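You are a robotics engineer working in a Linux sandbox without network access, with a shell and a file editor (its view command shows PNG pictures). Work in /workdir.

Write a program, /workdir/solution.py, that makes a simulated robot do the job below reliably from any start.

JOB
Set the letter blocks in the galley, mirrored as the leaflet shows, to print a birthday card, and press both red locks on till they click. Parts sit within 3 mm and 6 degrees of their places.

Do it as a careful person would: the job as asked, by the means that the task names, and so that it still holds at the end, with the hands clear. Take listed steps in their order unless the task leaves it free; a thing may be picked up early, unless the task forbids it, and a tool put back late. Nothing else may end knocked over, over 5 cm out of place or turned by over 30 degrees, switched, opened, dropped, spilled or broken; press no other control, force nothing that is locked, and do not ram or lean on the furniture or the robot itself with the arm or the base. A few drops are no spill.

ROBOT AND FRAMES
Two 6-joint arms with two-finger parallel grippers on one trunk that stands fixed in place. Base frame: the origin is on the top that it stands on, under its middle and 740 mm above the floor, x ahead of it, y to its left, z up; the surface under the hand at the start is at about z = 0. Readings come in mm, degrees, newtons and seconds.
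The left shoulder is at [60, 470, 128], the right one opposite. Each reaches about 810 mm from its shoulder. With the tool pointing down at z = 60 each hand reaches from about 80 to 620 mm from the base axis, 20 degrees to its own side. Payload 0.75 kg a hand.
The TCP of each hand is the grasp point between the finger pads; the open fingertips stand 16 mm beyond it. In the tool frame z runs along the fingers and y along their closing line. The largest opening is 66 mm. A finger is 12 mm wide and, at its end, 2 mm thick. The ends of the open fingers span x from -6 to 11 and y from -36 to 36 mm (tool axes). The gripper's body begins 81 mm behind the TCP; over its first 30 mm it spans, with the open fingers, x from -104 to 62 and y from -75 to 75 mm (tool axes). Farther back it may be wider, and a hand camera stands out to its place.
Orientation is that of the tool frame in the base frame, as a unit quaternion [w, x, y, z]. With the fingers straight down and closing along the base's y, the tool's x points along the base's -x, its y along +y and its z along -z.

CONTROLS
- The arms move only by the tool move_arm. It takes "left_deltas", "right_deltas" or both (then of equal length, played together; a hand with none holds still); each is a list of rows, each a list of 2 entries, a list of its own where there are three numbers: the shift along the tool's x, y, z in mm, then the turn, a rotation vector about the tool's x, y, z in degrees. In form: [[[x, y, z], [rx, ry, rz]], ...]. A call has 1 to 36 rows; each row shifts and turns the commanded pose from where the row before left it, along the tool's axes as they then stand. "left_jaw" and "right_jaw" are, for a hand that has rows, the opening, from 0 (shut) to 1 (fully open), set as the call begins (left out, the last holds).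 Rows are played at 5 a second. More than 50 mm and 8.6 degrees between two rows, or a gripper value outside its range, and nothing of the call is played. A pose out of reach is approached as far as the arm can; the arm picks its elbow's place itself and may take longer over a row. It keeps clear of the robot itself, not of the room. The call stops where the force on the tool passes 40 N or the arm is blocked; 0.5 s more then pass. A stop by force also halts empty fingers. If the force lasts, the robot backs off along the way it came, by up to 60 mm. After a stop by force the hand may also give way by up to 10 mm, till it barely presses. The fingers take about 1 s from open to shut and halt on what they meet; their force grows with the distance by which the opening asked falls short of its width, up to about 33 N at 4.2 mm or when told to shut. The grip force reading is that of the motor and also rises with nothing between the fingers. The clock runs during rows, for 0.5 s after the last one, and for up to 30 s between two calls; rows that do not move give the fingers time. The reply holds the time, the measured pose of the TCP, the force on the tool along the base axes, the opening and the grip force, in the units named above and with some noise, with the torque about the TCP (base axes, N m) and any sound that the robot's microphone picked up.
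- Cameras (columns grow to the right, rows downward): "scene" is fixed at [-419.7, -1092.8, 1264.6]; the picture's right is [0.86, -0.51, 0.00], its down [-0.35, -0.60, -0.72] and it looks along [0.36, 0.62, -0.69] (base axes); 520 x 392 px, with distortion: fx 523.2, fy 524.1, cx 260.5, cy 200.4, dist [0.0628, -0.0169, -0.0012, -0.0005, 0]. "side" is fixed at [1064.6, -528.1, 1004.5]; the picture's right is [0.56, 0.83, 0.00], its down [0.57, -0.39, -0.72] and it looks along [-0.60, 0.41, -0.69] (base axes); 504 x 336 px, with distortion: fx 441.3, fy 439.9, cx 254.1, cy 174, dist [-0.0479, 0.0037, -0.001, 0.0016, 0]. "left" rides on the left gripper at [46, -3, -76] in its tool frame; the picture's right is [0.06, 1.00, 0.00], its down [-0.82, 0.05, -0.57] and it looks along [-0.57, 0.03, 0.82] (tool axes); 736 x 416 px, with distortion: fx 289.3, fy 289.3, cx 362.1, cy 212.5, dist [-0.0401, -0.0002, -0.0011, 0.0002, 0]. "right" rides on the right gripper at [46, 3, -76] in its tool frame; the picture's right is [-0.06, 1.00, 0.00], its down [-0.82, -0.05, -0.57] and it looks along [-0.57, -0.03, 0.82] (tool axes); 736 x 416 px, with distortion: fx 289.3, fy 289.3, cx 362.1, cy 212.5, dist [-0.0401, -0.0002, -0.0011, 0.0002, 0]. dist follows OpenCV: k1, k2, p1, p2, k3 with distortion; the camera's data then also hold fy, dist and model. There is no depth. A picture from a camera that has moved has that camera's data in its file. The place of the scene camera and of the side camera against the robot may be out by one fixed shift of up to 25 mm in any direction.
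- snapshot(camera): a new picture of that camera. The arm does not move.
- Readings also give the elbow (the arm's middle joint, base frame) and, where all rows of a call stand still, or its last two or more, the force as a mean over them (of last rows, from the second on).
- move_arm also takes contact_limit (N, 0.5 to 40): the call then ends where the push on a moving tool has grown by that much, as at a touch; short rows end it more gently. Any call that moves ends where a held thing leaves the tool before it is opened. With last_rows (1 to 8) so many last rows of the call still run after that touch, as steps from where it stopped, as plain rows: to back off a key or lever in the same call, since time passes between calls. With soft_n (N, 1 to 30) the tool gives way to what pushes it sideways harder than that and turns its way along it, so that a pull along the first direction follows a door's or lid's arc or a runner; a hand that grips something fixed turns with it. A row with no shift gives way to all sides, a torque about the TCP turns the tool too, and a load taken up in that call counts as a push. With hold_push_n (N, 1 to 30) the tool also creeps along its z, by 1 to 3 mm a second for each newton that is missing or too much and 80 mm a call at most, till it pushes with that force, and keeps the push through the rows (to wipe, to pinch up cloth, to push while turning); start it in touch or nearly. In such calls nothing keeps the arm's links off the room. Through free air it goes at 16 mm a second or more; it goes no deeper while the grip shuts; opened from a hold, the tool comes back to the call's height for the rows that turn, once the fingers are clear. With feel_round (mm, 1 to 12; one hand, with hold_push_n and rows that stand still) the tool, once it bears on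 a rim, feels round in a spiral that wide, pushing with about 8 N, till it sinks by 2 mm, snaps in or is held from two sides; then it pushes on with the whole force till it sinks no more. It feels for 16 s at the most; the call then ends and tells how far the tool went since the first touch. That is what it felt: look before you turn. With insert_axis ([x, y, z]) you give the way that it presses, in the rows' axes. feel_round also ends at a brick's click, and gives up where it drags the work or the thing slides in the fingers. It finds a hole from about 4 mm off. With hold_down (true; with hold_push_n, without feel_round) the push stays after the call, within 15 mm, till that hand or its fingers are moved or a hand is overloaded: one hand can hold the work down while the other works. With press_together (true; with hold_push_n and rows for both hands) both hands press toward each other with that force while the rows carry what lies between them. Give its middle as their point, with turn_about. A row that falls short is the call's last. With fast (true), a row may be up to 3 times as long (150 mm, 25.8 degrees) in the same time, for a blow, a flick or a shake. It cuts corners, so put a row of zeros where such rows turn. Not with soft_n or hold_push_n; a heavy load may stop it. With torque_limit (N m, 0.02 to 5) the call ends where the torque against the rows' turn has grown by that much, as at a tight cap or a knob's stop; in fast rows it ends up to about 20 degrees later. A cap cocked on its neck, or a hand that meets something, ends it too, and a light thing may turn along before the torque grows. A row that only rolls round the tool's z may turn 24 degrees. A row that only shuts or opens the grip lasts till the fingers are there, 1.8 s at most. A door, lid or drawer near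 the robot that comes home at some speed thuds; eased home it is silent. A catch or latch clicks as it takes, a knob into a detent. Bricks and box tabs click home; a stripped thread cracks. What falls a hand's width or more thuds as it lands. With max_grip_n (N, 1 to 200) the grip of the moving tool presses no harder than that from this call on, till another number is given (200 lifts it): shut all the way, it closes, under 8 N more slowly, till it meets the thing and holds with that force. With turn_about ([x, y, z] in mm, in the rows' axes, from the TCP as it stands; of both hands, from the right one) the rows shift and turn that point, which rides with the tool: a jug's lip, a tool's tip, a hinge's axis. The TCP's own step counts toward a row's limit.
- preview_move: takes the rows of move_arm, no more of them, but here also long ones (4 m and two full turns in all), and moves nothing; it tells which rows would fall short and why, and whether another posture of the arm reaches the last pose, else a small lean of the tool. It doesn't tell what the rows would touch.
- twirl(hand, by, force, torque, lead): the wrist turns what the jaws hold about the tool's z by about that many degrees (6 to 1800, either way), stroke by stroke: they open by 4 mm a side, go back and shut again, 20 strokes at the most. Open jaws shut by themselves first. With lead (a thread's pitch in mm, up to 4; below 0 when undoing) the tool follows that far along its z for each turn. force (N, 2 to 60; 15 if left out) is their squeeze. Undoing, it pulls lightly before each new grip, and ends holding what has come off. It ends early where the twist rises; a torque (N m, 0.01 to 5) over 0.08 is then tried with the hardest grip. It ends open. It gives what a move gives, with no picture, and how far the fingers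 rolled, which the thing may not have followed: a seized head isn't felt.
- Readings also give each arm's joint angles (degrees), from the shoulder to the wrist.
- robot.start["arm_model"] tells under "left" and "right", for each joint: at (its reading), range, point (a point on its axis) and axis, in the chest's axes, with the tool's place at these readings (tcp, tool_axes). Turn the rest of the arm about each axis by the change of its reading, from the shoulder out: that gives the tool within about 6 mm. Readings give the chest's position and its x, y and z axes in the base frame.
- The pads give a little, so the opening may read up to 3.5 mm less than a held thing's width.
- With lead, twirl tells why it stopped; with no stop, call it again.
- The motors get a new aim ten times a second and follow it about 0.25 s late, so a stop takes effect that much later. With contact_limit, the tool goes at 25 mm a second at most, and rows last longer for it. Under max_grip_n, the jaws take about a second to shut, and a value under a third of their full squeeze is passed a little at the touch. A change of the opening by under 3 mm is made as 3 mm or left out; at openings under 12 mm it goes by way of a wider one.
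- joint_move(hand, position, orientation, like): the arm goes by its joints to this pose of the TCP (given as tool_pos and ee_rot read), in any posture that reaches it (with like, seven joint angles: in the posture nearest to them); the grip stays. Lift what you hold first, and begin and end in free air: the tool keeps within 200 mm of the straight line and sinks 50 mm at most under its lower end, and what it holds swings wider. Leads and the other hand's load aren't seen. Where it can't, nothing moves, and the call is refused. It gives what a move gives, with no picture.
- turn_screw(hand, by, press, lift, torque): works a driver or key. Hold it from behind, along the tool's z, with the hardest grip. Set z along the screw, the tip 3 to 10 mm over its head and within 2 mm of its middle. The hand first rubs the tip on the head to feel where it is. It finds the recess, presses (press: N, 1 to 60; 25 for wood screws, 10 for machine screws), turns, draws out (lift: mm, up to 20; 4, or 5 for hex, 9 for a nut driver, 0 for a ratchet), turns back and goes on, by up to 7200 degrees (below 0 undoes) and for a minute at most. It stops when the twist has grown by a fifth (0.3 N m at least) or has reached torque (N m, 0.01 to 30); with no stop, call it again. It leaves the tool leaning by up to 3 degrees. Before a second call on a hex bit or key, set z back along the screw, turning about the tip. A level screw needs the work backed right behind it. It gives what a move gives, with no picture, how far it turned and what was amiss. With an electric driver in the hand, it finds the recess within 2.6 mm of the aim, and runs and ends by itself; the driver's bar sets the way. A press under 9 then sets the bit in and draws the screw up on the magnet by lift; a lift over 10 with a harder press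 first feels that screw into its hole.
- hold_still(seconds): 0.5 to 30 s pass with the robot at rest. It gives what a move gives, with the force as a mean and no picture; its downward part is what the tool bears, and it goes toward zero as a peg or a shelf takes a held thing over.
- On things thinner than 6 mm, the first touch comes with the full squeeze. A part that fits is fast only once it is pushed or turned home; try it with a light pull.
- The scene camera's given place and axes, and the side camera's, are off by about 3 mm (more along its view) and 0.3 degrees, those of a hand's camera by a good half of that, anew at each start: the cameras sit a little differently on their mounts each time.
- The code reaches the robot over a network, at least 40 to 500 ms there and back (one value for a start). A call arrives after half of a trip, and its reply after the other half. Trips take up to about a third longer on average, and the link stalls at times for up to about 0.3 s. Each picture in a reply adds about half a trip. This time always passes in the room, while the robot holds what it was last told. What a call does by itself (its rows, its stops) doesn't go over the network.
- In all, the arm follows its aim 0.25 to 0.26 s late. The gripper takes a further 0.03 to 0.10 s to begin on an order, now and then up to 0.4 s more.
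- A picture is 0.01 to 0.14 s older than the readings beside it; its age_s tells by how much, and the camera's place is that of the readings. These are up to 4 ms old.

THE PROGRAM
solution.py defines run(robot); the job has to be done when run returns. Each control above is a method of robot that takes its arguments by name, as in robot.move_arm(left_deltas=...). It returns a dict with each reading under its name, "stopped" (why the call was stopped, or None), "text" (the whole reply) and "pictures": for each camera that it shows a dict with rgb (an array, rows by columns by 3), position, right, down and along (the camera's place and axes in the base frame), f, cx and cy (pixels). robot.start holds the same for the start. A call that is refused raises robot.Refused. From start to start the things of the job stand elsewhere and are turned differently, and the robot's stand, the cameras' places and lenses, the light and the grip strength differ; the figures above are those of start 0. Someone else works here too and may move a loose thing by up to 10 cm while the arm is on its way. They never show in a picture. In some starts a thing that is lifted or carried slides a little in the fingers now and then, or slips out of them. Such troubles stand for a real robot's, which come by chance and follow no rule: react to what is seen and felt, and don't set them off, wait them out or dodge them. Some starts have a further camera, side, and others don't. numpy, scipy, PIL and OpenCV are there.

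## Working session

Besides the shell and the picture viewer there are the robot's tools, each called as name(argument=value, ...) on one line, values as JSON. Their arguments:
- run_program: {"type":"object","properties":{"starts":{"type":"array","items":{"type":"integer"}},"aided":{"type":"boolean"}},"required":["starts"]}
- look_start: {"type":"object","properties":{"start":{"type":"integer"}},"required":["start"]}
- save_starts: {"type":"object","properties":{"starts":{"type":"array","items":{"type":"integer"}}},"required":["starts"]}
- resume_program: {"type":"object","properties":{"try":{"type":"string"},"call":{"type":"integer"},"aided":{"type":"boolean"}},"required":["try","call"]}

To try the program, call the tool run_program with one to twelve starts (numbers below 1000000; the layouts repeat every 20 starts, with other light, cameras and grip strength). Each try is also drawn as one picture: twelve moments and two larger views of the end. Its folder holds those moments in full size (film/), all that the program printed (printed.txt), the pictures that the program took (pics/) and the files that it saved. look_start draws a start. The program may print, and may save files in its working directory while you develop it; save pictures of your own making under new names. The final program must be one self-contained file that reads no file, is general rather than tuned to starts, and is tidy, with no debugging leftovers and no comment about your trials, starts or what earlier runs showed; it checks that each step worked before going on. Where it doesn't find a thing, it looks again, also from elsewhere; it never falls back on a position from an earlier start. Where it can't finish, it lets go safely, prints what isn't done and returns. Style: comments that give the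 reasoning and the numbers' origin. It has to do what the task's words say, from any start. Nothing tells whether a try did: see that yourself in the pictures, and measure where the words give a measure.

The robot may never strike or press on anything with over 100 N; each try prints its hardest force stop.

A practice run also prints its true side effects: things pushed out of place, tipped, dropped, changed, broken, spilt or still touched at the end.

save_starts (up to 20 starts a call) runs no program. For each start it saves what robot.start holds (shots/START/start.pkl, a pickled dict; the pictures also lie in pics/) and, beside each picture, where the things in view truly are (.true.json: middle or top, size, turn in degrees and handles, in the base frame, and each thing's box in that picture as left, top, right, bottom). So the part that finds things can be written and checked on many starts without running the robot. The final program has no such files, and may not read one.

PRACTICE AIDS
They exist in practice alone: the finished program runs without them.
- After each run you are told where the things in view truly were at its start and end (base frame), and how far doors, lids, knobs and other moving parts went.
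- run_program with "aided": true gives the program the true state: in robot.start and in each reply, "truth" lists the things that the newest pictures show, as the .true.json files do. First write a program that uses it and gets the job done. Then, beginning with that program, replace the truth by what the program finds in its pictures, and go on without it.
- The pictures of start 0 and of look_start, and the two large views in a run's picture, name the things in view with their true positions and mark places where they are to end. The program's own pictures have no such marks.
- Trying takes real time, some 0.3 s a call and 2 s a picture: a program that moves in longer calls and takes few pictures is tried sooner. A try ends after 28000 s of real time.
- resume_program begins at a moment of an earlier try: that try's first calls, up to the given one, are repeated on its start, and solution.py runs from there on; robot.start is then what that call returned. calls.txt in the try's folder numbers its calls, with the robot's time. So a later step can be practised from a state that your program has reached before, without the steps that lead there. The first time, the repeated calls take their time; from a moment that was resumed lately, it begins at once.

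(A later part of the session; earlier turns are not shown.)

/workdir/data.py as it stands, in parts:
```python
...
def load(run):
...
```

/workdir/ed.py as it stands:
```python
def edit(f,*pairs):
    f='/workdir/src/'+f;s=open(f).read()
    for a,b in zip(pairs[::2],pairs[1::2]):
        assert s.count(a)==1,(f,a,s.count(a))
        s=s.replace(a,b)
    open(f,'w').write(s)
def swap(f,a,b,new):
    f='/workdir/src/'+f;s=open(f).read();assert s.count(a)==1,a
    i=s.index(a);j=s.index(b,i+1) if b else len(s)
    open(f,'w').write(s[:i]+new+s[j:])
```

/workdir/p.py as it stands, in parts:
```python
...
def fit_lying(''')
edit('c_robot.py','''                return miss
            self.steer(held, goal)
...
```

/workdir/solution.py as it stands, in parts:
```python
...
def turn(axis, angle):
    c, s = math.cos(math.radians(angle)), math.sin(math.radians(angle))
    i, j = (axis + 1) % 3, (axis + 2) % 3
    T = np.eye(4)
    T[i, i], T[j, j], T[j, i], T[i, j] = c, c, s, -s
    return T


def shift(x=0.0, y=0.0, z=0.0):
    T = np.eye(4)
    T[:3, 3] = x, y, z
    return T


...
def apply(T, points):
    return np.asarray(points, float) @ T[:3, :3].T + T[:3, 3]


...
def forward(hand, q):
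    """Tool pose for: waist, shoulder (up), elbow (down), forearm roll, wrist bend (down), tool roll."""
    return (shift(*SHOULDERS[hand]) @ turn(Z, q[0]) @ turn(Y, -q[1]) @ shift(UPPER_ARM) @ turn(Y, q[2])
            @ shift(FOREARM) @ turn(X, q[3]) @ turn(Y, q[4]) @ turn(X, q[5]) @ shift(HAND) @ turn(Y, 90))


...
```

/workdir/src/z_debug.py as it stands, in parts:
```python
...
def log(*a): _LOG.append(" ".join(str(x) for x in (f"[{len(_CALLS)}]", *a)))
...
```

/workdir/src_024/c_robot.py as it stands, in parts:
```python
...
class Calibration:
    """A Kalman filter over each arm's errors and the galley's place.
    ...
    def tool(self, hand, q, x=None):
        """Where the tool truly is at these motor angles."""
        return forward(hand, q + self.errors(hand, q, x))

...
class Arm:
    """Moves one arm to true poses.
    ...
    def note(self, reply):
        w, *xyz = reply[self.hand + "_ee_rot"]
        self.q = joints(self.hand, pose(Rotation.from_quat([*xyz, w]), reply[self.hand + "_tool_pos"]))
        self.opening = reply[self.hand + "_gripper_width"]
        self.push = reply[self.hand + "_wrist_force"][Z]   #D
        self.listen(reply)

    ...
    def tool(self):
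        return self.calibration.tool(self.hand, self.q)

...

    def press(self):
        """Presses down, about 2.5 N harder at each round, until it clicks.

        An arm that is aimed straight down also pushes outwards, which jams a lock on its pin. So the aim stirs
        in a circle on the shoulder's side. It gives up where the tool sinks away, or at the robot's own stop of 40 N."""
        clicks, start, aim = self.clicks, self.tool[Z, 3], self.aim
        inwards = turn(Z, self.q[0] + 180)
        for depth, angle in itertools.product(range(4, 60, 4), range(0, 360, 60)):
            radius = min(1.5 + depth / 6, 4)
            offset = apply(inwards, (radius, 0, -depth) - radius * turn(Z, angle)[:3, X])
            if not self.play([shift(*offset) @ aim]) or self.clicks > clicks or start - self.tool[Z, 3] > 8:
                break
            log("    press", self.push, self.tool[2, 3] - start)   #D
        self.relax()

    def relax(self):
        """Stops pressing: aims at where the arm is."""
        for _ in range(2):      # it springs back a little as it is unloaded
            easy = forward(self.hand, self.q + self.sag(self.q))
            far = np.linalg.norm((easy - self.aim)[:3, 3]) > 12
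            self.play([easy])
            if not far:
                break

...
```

```bash
cd /workdir && cat tp.py; sed -n 1,247p src/a_base.py | cut -c1-135 | grep -v '^\s*$' | head -230
```

```text
"""tip trace during lock presses"""
from replay import *
run=sys.argv[1]
g=source(run);g['log']=lambda *x:(print('   ',*x) if x[0].startswith('  clicked') else 0)
J=[];old=g['Arm'].play;oldp=g['Job'].press_lock;cur=[None]
def pl(self,place):
    cur[0]=place
    try:return oldp(self,place)
    finally:cur[0]=None
g['Job'].press_lock=pl
def play(self,*a,**k):
    r=old(self,*a,**k);job=J[0];n=len(g['_CALLS'])
    if cur[0] is not None and self.opening<5:
        T=g['inverse'](job.scene.galley@cur[0].T)@self.tool;c=r0.calls[n-1][2]
        tip=g['apply'](T,g['TIP'])
        if tip[2]<45:print(n,self.hand[0],'tip',tip.round(1),'ax',T[:3,2].round(2),'F',c.get(self.hand+'_wrist_force'),'M',c.get(self.hand+'_wrist_torque'),'snap' if 'snap' in c['text'] else '')
    return r
g['Arm'].play=play
r=r0=Robot(run);job=g['Job'](g['_Spy'](r));J.append(job)
try:job.do()
except End as e:print(e)
"""Sets HAPPY BIRTHDAY in the type galley and presses the two line locks on.
The arms are soft and their readings are degrees off, while a block has under a millimetre of play in
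its channel. So the galley, whose shape is known, serves as the ruler: every picture of it refines
a model of the arm's errors, and each part is steered home by pictures that show both it and the galley.
Lengths are in mm and angles in degrees. A pose is a 4 x 4 matrix. The sizes of the parts and of the
fingers are measured in the hand cameras' pictures; those of the gripper come from the robot's description.
"""
import itertools
import math
import re
from contextlib import suppress
from dataclasses import dataclass, replace
from functools import lru_cache
import cv2
import numpy as np
from scipy.spatial.transform import Rotation
# ---------------------------------------------------------------------------------------------- the parts
# Galley frame: origin on the table under its middle, x towards the closed end.
RAIL_TOP, FLOOR = 14.0, 6.0
CHANNEL_Y, CHANNEL_HALF = 29.05, 17.75
GALLEY_OUTLINE = [(-124.6, -60), (124, -60), (124, 60), (-124.6, 60), (-124.6, 46.8), (75.6, 46.8), (75.6, 11.3),
                  (-124.6, 11.3), (-124.6, -11.3), (107.3, -11.3), (107.3, -46.8), (-124.6, -46.8)]
PIN_TOP = 20.0
# The leaflet starts each word at its channel's end stop and ends it at the lock's pin: word, y, stop x, pin x.
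LINES = [("HAPPY", CHANNEL_Y, 75.6, -65.2), ("BIRTHDAY", -CHANNEL_Y, 107.3, -96.4)]
# Block frame: origin under its middle, y up the letter. Set right, it is parallel to the galley frame.
BLOCK_LENGTH, BODY_TOP, BLOCK_TOP = 34.0, 20.6, 23.0
WIDTH = dict(H=26.1, A=27.55, P=22.8, Y=26.8, B=23.9, I=12.5, R=24.4, T=22.0, D=25.5)
LETTER_GAP = 0.2            # between the blocks in the leaflet's view from above
# The raised, mirrored letters: outlines run anticlockwise, holes clockwise.
GLYPHS = dict(
    H=[[(-11.1, -14.5), (-5.1, -14.5), (-5.1, -2.7), (5.1, -2.7), (5.1, -14.5), (11.1, -14.5), (11.1, 14.5),
        (5.1, 14.5), (5.1, 2.7), (-5.1, 2.7), (-5.1, 14.5), (-11.1, 14.5)]],
    A=[[(-12, -14.5), (-5.5, -14.5), (-4, -8.8), (4, -8.8), (5.5, -14.5), (12, -14.5), (3.7, 14.5), (-3.7, 14.5)],
       [(2.8, -3.9), (-2.8, -3.9), (0, 6.9)]],
    P=[[(4.2, -14.5), (9.4, -14.5), (9.4, 14.5), (-0.3, 14.5), (-4.5, 14.2), (-7.9, 11.6), (-9.7, 7.6), (-9.7, 3.4),
        (-7.9, -0.5), (-4.6, -3), (-0.2, -3.5), (4.2, -3.5)],
       [(4.2, 9.5), (4.2, 1.5), (-0.3, 1.4), (-3.4, 2), (-4.9, 5.5), (-3.4, 9.1), (-0.3, 9.7)]],
    Y=[[(-3.25, -14.5), (3.25, -14.5), (3.25, -2.3), (11.6, 14.5), (4.85, 14.5), (0, 3.6), (-4.85, 14.5),
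        (-11.6, 14.5), (-3.25, -2.3)]],
    B=[[(9.7, -14.5), (9.7, 14.5), (-0.7, 14.5), (-4.9, 13.9), (-8.1, 10.9), (-9.3, 7), (-8.5, 3.2), (-6.8, 0.9),
        (-9.7, -3), (-10.2, -7.2), (-8.8, -11.1), (-5.4, -14), (-1.2, -14.5)],
       [(4.3, 9.8), (4.3, 2.7), (-0.2, 2.5), (-3, 3.1), (-4.2, 6.3), (-3.1, 9.3), (-0.2, 10)],
       [(4.3, -2.2), (4.3, -9.7), (-0.8, -10), (-3.8, -9.2), (-5, -5.8), (-3.7, -2.7), (-0.7, -1.9)]],
    I=[[(-4.4, -14.5), (4.4, -14.5), (4.4, 14.5), (-4.4, 14.5)]],
    R=[[(4.6, -14.5), (10.3, -14.5), (10.3, 14.5), (-0.6, 14.5), (-4.7, 14), (-8.2, 11.2), (-9.9, 7.7), (-10, 3.6),
        (-8.2, -0.2), (-4.3, -3.4), (-10.5, -14.5), (-4.3, -14.5), (0.3, -3.6), (4.6, -3.6)],
       [(4.6, 9.5), (4.6, 1.5), (-0.3, 1.4), (-3.6, 2), (-5.2, 5.5), (-3.6, 9), (-0.3, 9.7)]],
    T=[[(-2.6, -14.5), (2.6, -14.5), (2.6, 9.5), (9.15, 9.5), (9.15, 14.5), (-9.15, 14.5), (-9.15, 9.5), (-2.6, 9.5)]],
    D=[[(10.6, -14.5), (10.6, 14.5), (2.9, 14.5), (-2.1, 14.1), (-6.4, 11.5), (-9.2, 7.6), (-10.7, 2.5),
        (-10.7, -2.5), (-9.2, -7.6), (-6.4, -11.5), (-2.1, -14.1), (2.9, -14.5)],
       [(4.8, 9.2), (4.8, -9.2), (2.3, -9.8), (-1.5, -8.9), (-4.3, -5), (-5.2, 0), (-4.3, 5), (-1.5, 8.9), (2.3, 9.8)]])
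SYMMETRIC = "HI"            # the same after half a turn
LOCK, LOCK_RADIUS, LOCK_TOP = "lock", 12.0, 26.0
TRAY_FLOOR = 5.0
def off_galley(points):
    """How far points in the galley's frame lie outside its outline."""
    return np.linalg.norm(np.maximum(abs(points[..., :2]) - (124, 60), 0), axis=-1)
def size(kind):
    if kind == LOCK:
        return np.array([2 * LOCK_RADIUS, 2 * LOCK_RADIUS, LOCK_TOP])
    return np.array([WIDTH[kind], BLOCK_LENGTH, BLOCK_TOP])
def corners(kind):
    """Points whose hull is the part."""
    w, l, h = size(kind)
    if kind == LOCK:
        ring = [(w / 2 * math.cos(a), w / 2 * math.sin(a)) for a in np.arange(12) * math.pi / 6]
    else:
        ring = [(-w / 2, -l / 2), (w / 2, -l / 2), (w / 2, l / 2), (-w / 2, l / 2)]
    return np.array([(x, y, z) for z in (0, h) for x, y in ring])
# ---------------------------------------------------------------------------------------------- poses
X, Y, Z = range(3)
def turn(axis, angle):
    c, s = math.cos(math.radians(angle)), math.sin(math.radians(angle))
    i, j = (axis + 1) % 3, (axis + 2) % 3
    T = np.eye(4)
    T[i, i], T[j, j], T[j, i], T[i, j] = c, c, s, -s
    return T
def shift(x=0.0, y=0.0, z=0.0):
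    T = np.eye(4)
    T[:3, 3] = x, y, z
    return T
def pose(rotation, position):
    T = shift(*position)
    T[:3, :3] = rotation.as_matrix()
    return T
def inverse(T):
    U = np.eye(4)
    U[:3, :3] = T[:3, :3].T
    U[:3, 3] = -U[:3, :3] @ T[:3, 3]
    return U
def apply(T, points):
    return np.asarray(points, float) @ T[:3, :3].T + T[:3, 3]
def twist(v):
    """The pose for a shift and a rotation vector."""
    return pose(Rotation.from_rotvec(v[3:], degrees=True), v[:3])
def untwist(T):
    return np.r_[T[:3, 3], Rotation.from_matrix(T[:3, :3]).as_rotvec(degrees=True)]
def heading(T):
    return math.degrees(math.atan2(T[1, 0] - T[0, 1], T[0, 0] + T[1, 1]))
def tilt(T):
    return math.degrees(math.acos(min(1.0, max(-1.0, T[2, 2]))))
def level(T):
    """The same place and heading, standing straight."""
    return shift(*T[:3, 3]) @ turn(Z, heading(T))
def apart(A, B):
    """Horizontal distance of two poses."""
    return math.hypot(A[0, 3] - B[0, 3], A[1, 3] - B[1, 3])
def unit(v):
    return v / (np.linalg.norm(v, axis=-1, keepdims=True) + 1e-9)
def at_height(T, z):
    T = T.copy()
    T[..., 2, 3] = z
    return T
def lowest_at(kind, T, z):
    """A part's pose, raised or lowered so that its lowest point is at z."""
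    return shift(z=z - apply(T, corners(kind))[:, 2].min()) @ T
def footing(kind, T):
    """How a part lies: a frame under its middle with z up, given in its own frame, and its size along those axes.
    If the part isn't upright, x is the side that has to come up next."""
    up = T[2, :3].copy()
    if kind == LOCK and abs(up[Z]) < 0.7:
        up = unit(up * (1, 1, 0))
    else:
        up = np.sign(up) * (abs(up) == abs(up).max())
    ahead = np.array([1, 0, 0] if abs(up[Z]) > 0.5 else [0, 0, 1])
    F = shift(z=size(kind)[Z] / 2)
    F[:3, :3] = np.array([ahead, np.cross(up, ahead), up]).T
    extent = np.linalg.norm(F[:3, :3] * size(kind)[:, None], axis=0)
    return F @ shift(z=-extent[Z] / 2), extent
def upright(T):
    return T[2, 2] > 0.7
def middle(kind, T):
    return T @ shift(z=size(kind)[Z] / 2)
def settled(kind, T):
    """A part's measured pose without a tilt that is too slight to be real; a lock's outline tells little of its tilt."""
    F, _ = footing(kind, T)
    return level(T @ F) @ inverse(F) if kind == LOCK or tilt(T @ F) < 5 else T
# ---------------------------------------------------------------------------------------------- the arm
DOWN = turn(Y, 180)         # fingers straight down, the camera on the side towards the robot
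SHOULDERS = dict(left=(60, 470, 128), right=(60, -470, 128))
UPPER_ARM, FOREARM, HAND = 305.9, 300.0, 199.7      # from the joint axes of the arm model
CAMERAS = dict(left=(46.4, -2.8, -76.0), right=(46.4, 2.8, -76.0))      # in the tool frame
FULL_OPENING = 66.0
TIP = np.array([3.1, 0, 16])                        # the middle between the fingertips, tool frame
PAD = np.array([2.5, 0, 11])                        # the middle of the pads' touch on a part
def forward(hand, q):
    """Tool pose for: waist, shoulder (up), elbow (down), forearm roll, wrist bend (down), tool roll."""
    return (shift(*SHOULDERS[hand]) @ turn(Z, q[0]) @ turn(Y, -q[1]) @ shift(UPPER_ARM) @ turn(Y, q[2])
            @ shift(FOREARM) @ turn(X, q[3]) @ turn(Y, q[4]) @ turn(X, q[5]) @ shift(HAND) @ turn(Y, 90))
def joints(hand, T):
    """The elbow-up joint angles for a tool pose, or a stack of them; out of reach the elbow comes out straight."""
    w = np.moveaxis(T[..., :3, 3] - T[..., :3, 2] * HAND - SHOULDERS[hand], -1, 0)
    bend = np.arccos(np.clip((np.sum(w * w, 0) - UPPER_ARM ** 2 - FOREARM ** 2) / (2 * UPPER_ARM * FOREARM), -1, 1))
    rise = np.arctan2(w[2], np.hypot(w[0], w[1])) + np.arctan2(FOREARM * np.sin(bend), UPPER_ARM + FOREARM * np.cos(bend))
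    waist, dip = np.arctan2(w[1], w[0]), bend - rise
    along = np.stack([np.cos(waist) * np.cos(dip), np.sin(waist) * np.cos(dip), -np.sin(dip)], -1)      # the forearm
    across = np.stack([-np.sin(waist), np.cos(waist), 0 * waist], -1)
    (xa, ya, za), (_, _, zb), (_, _, zc) = (np.einsum("...i,...ij->j...", v, T[..., :3, :3])
                                            for v in (along, across, np.cross(along, across)))
    return np.degrees(np.stack([waist, rise, bend, np.arctan2(zb, -zc), np.arccos(np.clip(za, -1, 1)),
                                np.arctan2(ya, -xa)], -1))
def joint_path(hand, a, b, step):
    """Joint angles from a to b, both included, that carry the TCP along a straight line in steps of at most step mm.
    The rolls go by their joints, so that they take the way round that their range allows."""
    start, end = forward(hand, a)[:3, 3], forward(hand, b)[:3, 3]
    swing = max(np.abs(b - a)[3:].max(), abs(b[0] - a[0]), Rotation.from_matrix(
        forward(hand, a)[:3, :3].T @ forward(hand, b)[:3, :3]).magnitude() * 180 / math.pi)
    path = [a]
    for t in np.linspace(0, 1, 1 + math.ceil(max(np.linalg.norm(end - start) / step, swing / 6, 1)))[1:-1]:
        q = a + (b - a) * t
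        for _ in range(4):
            T = forward(hand, q)
            T[:3, 3] = start + (end - start) * t
            arm = joints(hand, T)[:3]
            q[4] += (q[2] - q[1]) - (arm[2] - arm[1])
            q[:3] = arm
        path.append(q)
    return path + [b]
def levers(q):
    """How level upper arm, forearm and hand lie: their weights load the joints in this proportion."""
    return np.cos(np.radians([q[1], q[2] - q[1], q[4] + q[2] - q[1]]))
```

```bash
cd /workdir && for s in 122 133; do echo == $s; timeout 500 python3 tp.py 025_start$s 2>&1 | awk 'NR%2==0 || /snap|clicked/' | cut -c1-150 | tail -42; done
```

```text
== 122
585 l tip [-1.1 -1.8 35.3] ax [-0.  0. -1.] F [-1.0, -1.0, 4.2] M [0.13, -0.04, 0.13] 
587 l tip [ 0.9 -1.3 30.7] ax [ 0.01  0.01 -1.  ] F [0.0, 2.4, 2.2] M [0.07, 0.08, -0.1] 
589 l tip [ 0.6 -1.7 27.4] ax [ 0.01  0.01 -1.  ] F [0.6, 0.6, 8.6] M [0.19, 0.04, 0.05] 
591 l tip [ 0.7 -1.5 26.2] ax [ 0.    0.01 -1.  ] F [-2.0, 10.6, 17.2] M [0.04, 0.06, -0.21] snap
593 l tip [ 1.  -1.5 26.3] ax [ 0.    0.01 -1.  ] F [-0.5, 5.5, -0.6] M [-0.01, 0.07, -0.07] 
      clicked True
630 r tip [-0.7  0.5 36.2] ax [-0.21  0.   -0.98] F [0.9, 2.1, 4.2] M [-0.18, -0.02, -0.07] 
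632 r tip [ 0.1 -0.8 32.8] ax [-0.2  -0.   -0.98] F [-2.0, -7.0, 1.7] M [-0.11, 0.07, -0.15] 
634 r tip [-0.1  1.  28.6] ax [-0.2   0.   -0.98] F [-1.3, -8.5, 5.6] M [0.13, -0.07, 0.11] 
636 r tip [ 0.6  2.5 28.1] ax [-0.2   0.   -0.98] F [-1.0, -6.4, 12.7] M [-0.24, 0.04, 0.0] 
638 r tip [ 0.6  2.8 28.1] ax [-0.2   0.02 -0.98] F [1.8, 6.1, 13.9] M [-0.16, 0.07, -0.09] 
640 r tip [ 0.8  2.7 28. ] ax [-0.2   0.01 -0.98] F [-1.3, -4.8, 10.1] M [0.1, -0.02, -0.17] 
642 r tip [ 0.3  3.  28.1] ax [-0.21  0.01 -0.98] F [-2.3, -17.3, 17.4] M [0.12, -0.08, -0.03] 
644 r tip [ 0.2  3.4 28.2] ax [-0.21  0.02 -0.98] F [2.1, 3.5, 17.6] M [-0.23, 0.08, 0.03] 
646 r tip [ 0.6  3.4 28.1] ax [-0.21  0.02 -0.98] F [-0.3, -3.0, 16.6] M [-0.02, -0.03, -0.16] 
648 r tip [ 0.6  3.3 28.2] ax [-0.21  0.02 -0.98] F [-2.5, -19.6, 21.4] M [0.16, 0.05, -0.09] 
650 r tip [ 0.6  3.5 28.1] ax [-0.21  0.03 -0.98] F [1.6, 1.2, 22.0] M [-0.25, 0.06, 0.07] 
652 r tip [ 0.6  3.1 28.2] ax [-0.21  0.03 -0.98] F [-1.2, -4.2, 16.7] M [0.15, -0.04, -0.23] 
654 r tip [ 0.3  3.2 28.3] ax [-0.21  0.02 -0.98] F [-2.2, -22.4, 23.2] M [0.17, 0.07, -0.08] 
656 r tip [ 0.3  3.3 28.3] ax [-0.21  0.03 -0.98] F [2.1, -0.3, 24.8] M [-0.29, 0.08, 0.17] 
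658 r tip [ 0.4  3.4 28.2] ax [-0.21  0.04 -0.98] F [-2.1, -7.5, 20.2] M [0.15, -0.02, -0.26] 
660 r tip [ 0.2  3.3 28. ] ax [-0.21  0.03 -0.98] F [-3.2, -24.9, 27.3] M [0.19, 0.05, -0.08] 
662 r tip [ 0.2  3.4 28.1] ax [-0.21  0.03 -0.98] F [3.1, -1.6, 31.9] M [-0.4, 0.12, 0.15] 
664 r tip [ 0.2  3.5 28.1] ax [-0.21  0.04 -0.98] F [-1.0, -8.0, 28.0] M [-0.09, 0.03, -0.15] 
666 r tip [-0.2  4.2 28.6] ax [-0.22  0.04 -0.98] F [-1.2, 1.2, 2.1] M [0.06, -0.12, -0.12] 
668 r tip [-0.7  6.6 33.8] ax [-0.22  0.04 -0.97] F [0.1, -2.5, -6.1] M [0.12, -0.07, 0.11] 
      clicked False
679 l tip [-1.8  0.9 32.6] ax [-0.21  0.   -0.98] F [0.7, -0.5, 2.1] M [0.14, -0.11, 0.08] 
681 l tip [ 0.6 -0.5 30.5] ax [-0.2  -0.   -0.98] F [2.1, -7.8, -0.2] M [0.07, 0.09, -0.14] 
683 l tip [ 0.7 -1.5 28.6] ax [-0.19 -0.01 -0.98] F [-0.3, 0.1, 8.7] M [0.14, 0.04, 0.09] 
685 l tip [ 2.1 -2.4 27.8] ax [-0.19 -0.01 -0.98] F [0.6, 6.0, 14.4] M [0.19, -0.08, 0.0] 
687 l tip [ 2.  -2.5 27.7] ax [-0.19 -0.01 -0.98] F [2.5, -6.1, 16.4] M [0.19, -0.03, 0.06] 
689 l tip [ 2.1 -2.5 27.7] ax [-0.19 -0.02 -0.98] F [2.4, -2.1, 13.3] M [0.06, 0.0, -0.05] 
691 l tip [ 2.1 -2.6 27.7] ax [-0.19 -0.01 -0.98] F [-0.9, 11.6, 17.9] M [-0.13, -0.09, 0.11] 
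693 l tip [ 2.1 -2.5 27.7] ax [-0.19 -0.02 -0.98] F [1.5, -4.1, 17.9] M [0.22, -0.05, 0.07] 
695 l tip [ 2.1 -2.4 27.7] ax [-0.19 -0.02 -0.98] F [3.0, 2.3, 17.2] M [-0.04, -0.12, -0.06] 
697 l tip [ 2.1 -2.6 27.7] ax [-0.19 -0.02 -0.98] F [-1.9, 13.4, 21.7] M [-0.12, -0.18, 0.05] 
699 l tip [ 2.1 -2.6 27.6] ax [-0.19 -0.03 -0.98] F [1.3, -3.1, 23.3] M [0.22, -0.04, 0.0] 
701 l tip [ 2.1 -2.5 27.6] ax [-0.18 -0.04 -0.98] F [2.1, 2.7, 19.8] M [-0.18, -0.03, -0.13] 
702 l tip [ 0.9 -1.6 27.3] ax [-0.19 -0.03 -0.98] F [0.2, 13.3, 20.8] M [-0.25, -0.01, -0.07] snap
703 l tip [ 1.  -1.6 27.4] ax [-0.19 -0.03 -0.98] F [2.7, -6.1, 1.2] M [-0.13, -0.09, -0.09] 
      clicked True
== 133
591 l tip [-0.3  1.7 27.3] ax [-0.   -0.01 -1.  ] F [-5.8, 10.2, 0.8] M [-0.05, -0.08, 0.03] 
593 l tip [-0.4  2.6 27.1] ax [-0.  0. -1.] F [-0.5, 1.7, 8.4] M [0.18, 0.13, -0.02] 
595 l tip [-0.4  3.1 26.7] ax [-0.    0.01 -1.  ] F [1.1, -2.0, 14.5] M [0.42, 0.17, 0.02] 
597 l tip [-0.3  3.1 26.7] ax [-0.    0.01 -1.  ] F [3.8, -5.7, 13.8] M [0.3, 0.17, 0.03] 
599 l tip [-0.2  3.1 26.7] ax [ 0.    0.01 -1.  ] F [-6.4, 10.6, 10.5] M [0.01, 0.04, -0.04] 
601 l tip [-0.4  3.2 26.6] ax [-0.    0.01 -1.  ] F [0.2, 0.1, 17.3] M [0.51, 0.2, 0.07] 
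603 l tip [-0.2  2.  26. ] ax [ 0.    0.03 -1.  ] F [3.7, -6.8, 14.2] M [0.25, 0.16, 0.01] snap
605 l tip [-0.   2.4 26.3] ax [ 0.    0.03 -1.  ] F [1.3, -1.3, 0.0] M [0.13, -0.01, 0.05] 
      clicked True
650 l tip [ 0.6  0.5 35.6] ax [-0. -0. -1.] F [1.7, -0.8, 4.4] M [0.05, 0.09, -0.07] 
652 l tip [-0.6  0.1 32.8] ax [-0.01 -0.   -1.  ] F [-3.7, 4.3, 0.6] M [-0.18, -0.03, 0.0] 
654 l tip [ 0.   2.  27.5] ax [-0.01 -0.   -1.  ] F [-0.9, 2.3, 4.4] M [-0.07, -0.09, -0.05] 
656 l tip [-0.   1.6 27.3] ax [-0.   -0.01 -1.  ] F [-3.8, 6.0, 9.6] M [0.12, 0.09, -0.03] 
658 l tip [ 0.3  2.  26.6] ax [-0. -0. -1.] F [-3.6, 2.1, 14.9] M [0.36, 0.12, 0.12] 
660 l tip [ 0.3  2.1 26.6] ax [-0.    0.01 -1.  ] F [3.1, -3.9, 14.3] M [0.31, 0.16, 0.02] 
662 l tip [ 0.3  2.1 26.6] ax [-0.    0.01 -1.  ] F [-5.3, 8.8, 11.9] M [0.04, 0.01, -0.01] 
664 l tip [ 0.3  2.1 26.5] ax [-0.    0.01 -1.  ] F [-4.6, 4.2, 21.4] M [0.49, 0.23, 0.08] 
666 l tip [ 0.5  2.2 26.5] ax [-0.    0.01 -1.  ] F [2.4, -2.2, 17.9] M [0.38, 0.23, 0.03] 
668 l tip [ 0.4  2.2 26.6] ax [-0.    0.01 -1.  ] F [-5.7, 10.7, 18.1] M [0.06, 0.08, -0.06] 
670 l tip [ 0.3  2.2 26.5] ax [-0.    0.01 -1.  ] F [-4.0, 6.2, 24.1] M [0.56, 0.23, 0.11] 
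672 l tip [ 0.5  2.3 26.5] ax [-0.    0.02 -1.  ] F [1.9, -2.4, 21.6] M [0.39, 0.25, 0.03] 
674 l tip [ 0.4  2.2 26.5] ax [-0.    0.02 -1.  ] F [-7.7, 13.2, 21.3] M [0.16, 0.06, -0.1] 
676 l tip [ 0.4  2.2 26.4] ax [-0.    0.02 -1.  ] F [-8.4, 9.3, 28.2] M [0.54, 0.14, 0.18] 
678 l tip [ 0.5  2.4 26.4] ax [-0.    0.03 -1.  ] F [1.3, -0.8, 29.3] M [0.54, 0.32, 0.02] 
680 l tip [ 0.5  2.3 26.3] ax [-0.    0.02 -1.  ] F [-9.7, 16.5, 25.0] M [0.16, 0.07, -0.06] 
682 l tip [ 0.4  2.3 26.3] ax [-0.    0.02 -1.  ] F [-10.5, 13.4, 33.9] M [0.63, 0.26, 0.18] 
684 l tip [ 0.5  2.5 26.3] ax [-0.    0.03 -1.  ] F [-1.2, -0.2, 32.6] M [0.71, 0.38, 0.02] 
686 l tip [ 0.5  2.5 26.3] ax [-0.    0.03 -1.  ] F [-12.3, 20.3, 30.4] M [0.18, 0.11, -0.09] 
688 l tip [ 0.3  5.6 30.9] ax [-0.    0.04 -1.  ] F [4.8, -8.3, -2.9] M [0.09, 0.07, 0.03] 
      clicked False
697 l tip [-1.7 -0.5 35.7] ax [-0.  0. -1.] F [2.5, -0.7, 3.5] M [0.1, 0.03, -0.15] 
699 l tip [ 0.5 -0.6 33.3] ax [ 0.01  0.   -1.  ] F [-3.2, 3.3, 2.0] M [0.12, 0.02, 0.05] 
701 l tip [ 0.3  1.8 27.3] ax [ 0.01  0.01 -1.  ] F [-1.5, 2.1, 5.8] M [0.12, 0.18, -0.08] 
703 l tip [ 0.4  2.4 27. ] ax [ 0.01  0.   -1.  ] F [-6.3, 7.6, 10.9] M [0.15, 0.12, 0.06] 
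705 l tip [ 0.7  3.1 26.6] ax [ 0.    0.01 -1.  ] F [-2.3, 1.6, 18.9] M [0.5, 0.25, 0.07] 
707 l tip [ 0.7  3.1 26.7] ax [ 0.01  0.02 -1.  ] F [2.4, -3.7, 17.1] M [0.33, 0.22, 0.03] 
709 l tip [ 0.7  3.2 26.6] ax [ 0.01  0.02 -1.  ] F [-4.5, 7.9, 13.8] M [0.05, 0.01, -0.05] 
711 l tip [ 0.7  3.1 26.6] ax [ 0.01  0.01 -1.  ] F [-2.0, 1.0, 19.0] M [0.44, 0.13, 0.16] 
713 l tip [ 0.8  2.9 26.5] ax [ 0.01  0.03 -1.  ] F [3.5, -5.4, 17.2] M [0.27, 0.13, -0.01] 
715 l tip [ 0.5  1.6 26. ] ax [ 0.01  0.02 -1.  ] F [-7.1, 10.0, 18.7] M [0.18, -0.02, -0.05] snap
717 l tip [ 0.3  1.6 26.4] ax [ 0.    0.02 -1.  ] F [5.4, -7.2, 3.1] M [0.24, 0.02, 0.0] 
      clicked True
```

```bash
cd /workdir && cat > pr.py <<'EOF'
"""per-round side forces of lock presses"""
import sys,pickle,re,glob,numpy as np
for run in sys.argv[1:]:
    try: start,calls=pickle.load(open(f'{run}/log.pkl','rb'))[:2]
    except Exception: continue
    L=open(f'{run}/log.txt').read().split('\n')
    idx=[int(re.match(r'\[(\d+)\]',l).group(1)) for l in L if ' press ' in l]
    groups=[]
    for i in idx:
        if groups and i==groups[-1][-1]+1: groups[-1].append(i)
        else: groups.append([i])
    for g in groups:
        g=g+[g[-1]+1]
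        hand='left' if 'left_deltas' in calls[g[0]-1][1] else 'right'
        p=np.array(calls[g[0]-1][2][hand+'_tool_pos']);u=p[:2]-np.array([60,470 if hand=='left' else -470]);R=np.linalg.norm(u);u/=R;v=np.array([-u[1],u[0]])
        F=np.array([calls[i-1][2][hand+'_wrist_force'] for i in g]);F=np.c_[F[:,:2]@u,F[:,:2]@v,F[:,2]]
        ok='snap' in calls[g[-1]-1][2]['text']
        s=' '.join(f"({F[k:k+6,0].mean():.0f}±{np.ptp(F[k:k+6,0])/2:.0f},{F[k:k+6,1].mean():.0f},{F[k:k+6,2].mean():.0f})" for k in range(0,len(F)-5,6))
        print(run[-7:].replace('tart',''),hand[0],f'R{R:.0f}',s,'|',('CLICK' if ok else 'fail'),f'ph{(len(g)-1)%6}',F[-1].round(0))
EOF
python3 pr.py runs/024* runs/025*
```

```text
100 r R448 (-3±7,0,15) | CLICK ph0 [-16.  -0.  19.]
100 r R509 (0±10,1,12) | CLICK ph0 [-13.   1.  15.]
101 r R506  | CLICK ph1 [ 0. -1. 14.]
101 r R570 (6±14,0,8) (-1±13,0,10) (-1±14,0,13) (-3±15,0,15) | CLICK ph0 [-23.   0.  18.]
104 r R554 (-0±13,-0,11) (-2±13,0,14) (-6±14,0,16) | CLICK ph0 [-22.  -1.  18.]
104 l R515 (9±11,-0,7) (2±12,-1,8) | CLICK ph0 [-14.   0.  10.]
106 l R511 (-3±10,-0,15) | CLICK ph3 [ 3.  0. 17.]
106 l R477 (-4±9,-1,16) (-8±8,-0,20) | CLICK ph4 [-17.   1.  21.]
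107 l R483 (-4±8,0,16) | CLICK ph0 [-18.   1.  20.]
107 r R504 (0±10,0,13) (-1±10,-0,15) | CLICK ph3 [ 7. -0. 18.]
122 r R482 (-1±9,-0,13) (-5±12,-1,17) (-6±12,-0,20) (-9±13,-1,23) (-12±13,-1,29) | fail ph0 [1. 1. 2.]
122 l R460 (2±8,2,15) (-2±10,2,18) (-4±10,1,22) | CLICK ph5 [-13.   2.  21.]
125 l R528  | CLICK ph1 [ 1. -1. 13.]
125 l R509 (0±9,-0,12) | CLICK ph0 [-15.  -1.  14.]
130 r R527 (-2±10,0,14) (-6±12,0,17) | CLICK ph5 [-17.   1.  16.]
130 l R589 (4±13,-0,8) (0±12,-0,9) (-1±12,-0,12) (-3±14,-0,14) | CLICK ph2 [ 3. -2. 17.]
131 r R556 (2±13,0,11) | CLICK ph0 [-20.  -0.  14.]
132 r R488 (-2±7,0,15) | CLICK ph3 [ 3.  0. 15.]
133 l R522 (0±10,0,13) | CLICK ph3 [ 8. -1. 14.]
133 l R459 (-1±8,-0,14) (-5±9,0,19) (-7±9,0,22) (-10±11,0,28) (-13±13,0,32) | fail ph0 [3. 0. 4.]
133 l R460 (-2±8,-0,17) (-3±9,-0,18) | CLICK ph5 [-12.   0.  19.]
134 l R499 (-4±9,-0,13) (-6±9,0,17) | CLICK ph0 [-20.  -0.  19.]
134 l R441 (-3±8,0,15) | CLICK ph0 [-13.  -1.  19.]
135 r R538 (1±11,0,11) (-2±10,-0,13) | CLICK ph0 [-14.  -1.  17.]
135 l R566 (2±12,-1,10) (-2±13,-0,11) | CLICK ph0 [-17.  -1.  14.]
136 l R476 (-3±9,0,14) (-6±9,0,18) (-9±12,0,22) (-11±13,-0,25) | fail ph0 [4. 0. 2.]
136 l R476 (-2±9,-0,15) | CLICK ph0 [-18.   0.  19.]
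136 r R482 (-1±10,-0,13) | CLICK ph4 [-4.  1. 15.]
137 r R483 (-4±9,1,13) (-5±10,1,15) (-6±12,0,20) (-10±15,0,23) (-13±16,1,27) | fail ph0 [-3. -1.  1.]
137 r R483 (-2±12,1,12) (-4±11,0,15) (-5±11,-0,20) | CLICK ph4 [-6.  2. 20.]
137 l R517 (2±10,-0,10) | CLICK ph0 [-9. -0. 14.]
138 l R496 (-1±8,-0,16) | CLICK ph4 [-10.   1.  15.]
138 r R459 (-5±8,1,16) (-7±10,0,20) | CLICK ph4 [-9.  1. 23.]
139 l R488  | CLICK ph3 [-5.  1. 13.]
139 r R504 (-4±10,-0,13) (-7±11,0,17) (-9±12,-0,20) (-11±14,-0,24) (-12±15,0,28) | fail ph0 [1. 0. 3.]
139 r R505 (3±11,-0,9) (-2±10,-0,11) | CLICK ph1 [ 4. -1. 16.]
```

```bash
cd /workdir && cp -r src src_025 && python3 - <<'EOF'
from ed import *
swap('c_robot.py','    def press(self):','    def relax(self):','''    def press(self):
        """Presses down, about 3 N harder at each round, until it clicks.

        An arm that is aimed straight down also pushes outwards, which jams a lock on its pin. So the aim stirs in a
        circle that moves towards the shoulder: by 1.2 mm a round, and as the mean side force tells, at 2.5 N a
        millimetre. It gives up where the tool sinks away, or at 35 N, short of the robot's own stop."""
        clicks, start, aim = self.clicks, self.tool[Z, 3], self.aim
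        inwards, centre, sideways = turn(Z, self.q[0] + 180), 2.5, []
        for depth, angle in itertools.product(range(4, 60, 4), range(0, 360, 60)):
            if angle == 0 and sideways:
                centre += 1.2 + np.clip(np.mean(sideways[-6:]) / 2.5, -2, 2)
            offset = apply(inwards, (centre, 0, -depth) - 2.5 * turn(Z, angle)[:3, X])
            if not self.play([shift(*offset) @ aim]) or self.clicks > clicks:
                break
            log("    press", self.force, self.tool[2, 3] - start, centre)   #D
            if start - self.tool[Z, 3] > 8 or np.linalg.norm(self.force) > 35:
                break
            sideways.append(self.force @ inwards[:3, X])
        self.relax()

''')
edit('c_robot.py','''        self.push = reply[self.hand + "_wrist_force"][Z]   #D
''','''        self.force = np.array(reply[self.hand + "_wrist_force"])
''')
EOF
cat > mkpress.py <<'EOF'
import sys
s=''.join(open(f'src/{f}.py').read() for f in ('a_base','b_vision','c_robot'))
s+='''
np.set_printoptions(precision=1,suppress=True)
def log(*a): pass
def run(robot):
    r=robot.start
    hand=max(('left','right'),key=lambda h:-r[h+'_gripper_width'])
    a=Arm.__new__(Arm);a.robot,a.hand,a.calibration=robot,hand,Calibration();a.bias=np.zeros(6);a.clicks=0;a.note(r);a.clicks=0
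    a.aim,a.aim_known=forward(hand,a.q),True
    F=[];old=a.play;u=turn(Z,a.q[0])[:3,X]
    def play(*x,**k):
        ok=old(*x,**k);F.append((a.force@u,a.force[2]));return ok
    a.play=play;a.relax=lambda:0
    a.press();F=np.array(F)
    print(hand,' '.join(f"({F[k:k+6,0].mean():.0f}+-{np.ptp(F[k:k+6,0])/2:.0f},{F[k:k+6,1].mean():.0f})" for k in range(0,len(F)-5,6)),'ph',(len(F)-1)%6,F[-1],'clicks',a.clicks)
'''
open('solution.py','w').write(s)
EOF
python3 mkpress.py; for s in 122 133 136 137 139; do python3 - <<EOF
import re
L=open('runs/025_start$s/log.txt').read().split('\n')
stop=[int(re.match(r'\[(\d+)\]',l).group(1)) for l in L if 'STOPPED' in l][0]
idx={int(re.match(r'\[(\d+)\]',l).group(1)) for l in L if ' press ' in l}
k=stop-1
while k in idx:k-=1
print($s,k)
EOF
done; sed -n '634,638p' runs/025_start122/calls.txt | cut -c1-200
```

```text
122 635
133 656
136 586
137 653
139 962
634 713.9 s move_arm
635 715.3 s move_arm
636 716.1 s move_arm
637 716.9 s move_arm
638 717.8 s move_arm
```

resume_program(try="025_start122", call=635)

```text
start 122: the program ran to its end; ended at 729 s after 17 calls; force stops 0; side effects: forme lock1 is still touched; picture: runs/026_start122/film.png
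truly, at the start (base frame, mm): type galley middle [203.0, 14.0, 10.0], turned -17.0 degrees; letter h block middle [171.0, 171.0, 17.0], turned -59.0 degrees; letter a block middle [275.0, 369.0, 17.0], turned -146.0 degrees; letter p block middle [328.0, -200.0, 17.0], turned 37.0 degrees; letter p block middle [231.0, -193.0, 17.0], turned 44.0 degrees; letter y block middle [271.0, 216.0, 17.0], turned 151.0 degrees; letter b block middle [333.0, -323.0, 17.0], turned -39.0 degrees; letter i block middle [347.0, -372.0, 17.0], turned -105.0 degrees; letter r block middle [326.0, 187.0, 17.0], turned 177.0 degrees; letter t block middle [221.0, 331.0, 17.0], turned -11.0 degrees; letter h block middle [408.0, -283.0, 12.0], turned 156.0 degrees; letter d block middle [191.0, -367.0, 17.0], turned -73.0 degrees; letter a block middle [345.0, 435.0, 12.0], turned 11.0 degrees; letter y block middle [298.0, 274.0, 17.0], turned 1.0 degrees; line lock middle [195.0, 274.0, 18.0], turned 175.0 degrees; line lock middle [189.0, -292.0, 18.0], turned -122.0 degrees
truly, at the end (base frame, mm): type galley middle [203.0, 13.0, 10.0], turned -17.0 degrees; letter h block middle [272.0, 23.0, 18.0], turned 163.0 degrees; letter a block middle [246.0, 31.0, 18.0], turned -17.0 degrees; letter p block middle [222.0, 37.0, 18.0], turned -17.0 degrees; letter p block middle [200.0, 44.0, 18.0], turned -17.0 degrees; letter y block middle [176.0, 51.0, 18.0], turned -17.0 degrees; letter b block middle [286.0, -43.0, 18.0], turned -17.0 degrees; letter i block middle [268.0, -38.0, 18.0], turned 163.0 degrees; letter r block middle [251.0, -32.0, 18.0], turned -17.0 degrees; letter t block middle [229.0, -25.0, 18.0], turned -17.0 degrees; letter h block middle [205.0,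 -19.0, 18.0], turned -17.0 degrees; letter d block middle [181.0, -11.0, 18.0], turned -17.0 degrees; letter a block middle [156.0, -3.0, 18.0], turned -17.0 degrees; letter y block middle [129.0, 5.0, 18.0], turned -17.0 degrees; line lock middle [150.0, 59.0, 19.0], turned 154.0 degrees; line lock middle [103.0, 13.0, 19.0], turned -130.0 degrees
right (-2+-9,14) (-1+-9,17) ph 4 [-0.8 18. ] clicks 1
```

resume_program(try="025_start133", call=656)

```text
start 133: the program ran to its end; ended at 815 s after 23 calls; force stops 0; side effects: forme lock0 is still touched; picture: runs/027_start133/film.png
truly, at the start (base frame, mm): type galley middle [284.0, 26.0, 10.0], turned -136.0 degrees; letter h block middle [388.0, 318.0, 17.0], turned -46.0 degrees; letter a block middle [335.0, 232.0, 17.0], turned 125.0 degrees; letter p block middle [385.0, -180.0, 17.0], turned -106.0 degrees; letter p block middle [288.0, -159.0, 17.0], turned -85.0 degrees; letter y block middle [340.0, 401.0, 17.0], turned 24.0 degrees; letter b block middle [326.0, -226.0, 17.0], turned 46.0 degrees; letter i block middle [365.0, -356.0, 17.0], turned 74.0 degrees; letter r block middle [258.0, 271.0, 17.0], turned -24.0 degrees; letter t block middle [398.0, 194.0, 17.0], turned -46.0 degrees; letter h block middle [234.0, -310.0, 17.0], turned 3.0 degrees; letter d block middle [265.0, -252.0, 17.0], turned 70.0 degrees; letter a block middle [251.0, 385.0, 17.0], turned -125.0 degrees; letter y block middle [266.0, 220.0, 17.0], turned 111.0 degrees; line lock middle [392.0, 247.0, 18.0], turned 87.0 degrees; line lock middle [459.0, -315.0, 13.0], turned 118.0 degrees
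truly, at the end (base frame, mm): type galley middle [284.0, 25.0, 10.0], turned -137.0 degrees; letter h block middle [255.0, 38.0, 18.0], turned 43.0 degrees; letter a block middle [293.0, 74.0, 18.0], turned -137.0 degrees; letter p block middle [296.0, -4.0, 18.0], turned -137.0 degrees; letter p block middle [313.0, 12.0, 18.0], turned -136.0 degrees; letter y block middle [331.0, 30.0, 18.0], turned -136.0 degrees; letter b block middle [195.0, -20.0, 18.0], turned -137.0 degrees; letter i block middle [208.0, -7.0, 18.0], turned -137.0 degrees; letter r block middle [221.0, 6.0, 18.0], turned -137.0 degrees; letter t block middle [238.0, 22.0, 18.0], turned -137.0 degrees; letter h block middle [258.0, -40.0, 18.0], turned -137.0 degrees; letter d block middle [274.0, 55.0, 18.0], turned -137.0 degrees; letter a block middle [277.0, -21.0, 18.0], turned -137.0 degrees; letter y block middle [313.0, 93.0, 18.0], turned -137.0 degrees; line lock middle [334.0, 112.0, 19.0], turned -51.0 degrees; line lock middle [351.0, 48.0, 19.0], turned -77.0 degrees
left (-1+-8,14) (-2+-7,19) (-2+-7,22) ph 4 [-1.2 26.8] clicks 1
```

resume_program(try="025_start137", call=653)

```text
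start 137: the program ran to its end; ended at 843 s after 13 calls; force stops 0; side effects: forme lock1 is still touched; picture: runs/028_start137/film.png
truly, at the start (base frame, mm): type galley middle [223.0, -28.0, 10.0], turned -12.0 degrees; letter h block middle [173.0, 152.0, 12.0], turned 102.0 degrees; letter a block middle [354.0, 197.0, 17.0], turned 27.0 degrees; letter p block middle [222.0, -367.0, 17.0], turned 86.0 degrees; letter p block middle [215.0, -155.0, 17.0], turned -9.0 degrees; letter y block middle [191.0, 256.0, 17.0], turned -9.0 degrees; letter b block middle [332.0, -279.0, 17.0], turned -164.0 degrees; letter i block middle [221.0, -321.0, 17.0], turned 122.0 degrees; letter r block middle [217.0, 340.0, 17.0], turned 96.0 degrees; letter t block middle [294.0, 242.0, 17.0], turned -40.0 degrees; letter h block middle [357.0, -172.0, 17.0], turned -8.0 degrees; letter d block middle [242.0, -408.0, 12.0], turned 77.0 degrees; letter a block middle [407.0, 365.0, 12.0], turned 35.0 degrees; letter y block middle [241.0, 248.0, 17.0], turned 168.0 degrees; line lock middle [408.0, 252.0, 13.0], turned 33.0 degrees; line lock middle [140.0, -335.0, 13.0], turned -129.0 degrees
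truly, at the end (base frame, mm): type galley middle [224.0, -27.0, 10.0], turned -11.0 degrees; letter h block middle [291.0, -11.0, 18.0], turned -11.0 degrees; letter a block middle [178.0, -48.0, 18.0], turned -11.0 degrees; letter p block middle [240.0, -1.0, 18.0], turned -11.0 degrees; letter p block middle [218.0, 4.0, 18.0], turned -11.0 degrees; letter y block middle [193.0, 8.0, 18.0], turned -11.0 degrees; letter b block middle [311.0, -74.0, 18.0], turned -11.0 degrees; letter i block middle [294.0, -71.0, 18.0], turned -11.0 degrees; letter r block middle [276.0, -67.0, 18.0], turned -11.0 degrees; letter t block middle [253.0, -62.0, 18.0], turned -11.0 degrees; letter h block middle [229.0, -58.0, 18.0], turned 169.0 degrees; letter d block middle [204.0, -53.0, 18.0], turned -11.0 degrees; letter a block middle [265.0, -5.0, 18.0], turned -11.0 degrees; letter y block middle [151.0, -42.0, 18.0], turned -11.0 degrees; line lock middle [418.0, 183.0, 13.0], turned 32.0 degrees; line lock middle [166.0, 14.0, 19.0], turned 165.0 degrees
right (-2+-10,13) (1+-9,16) ph 0 [-11.1  19.9] clicks 1
```

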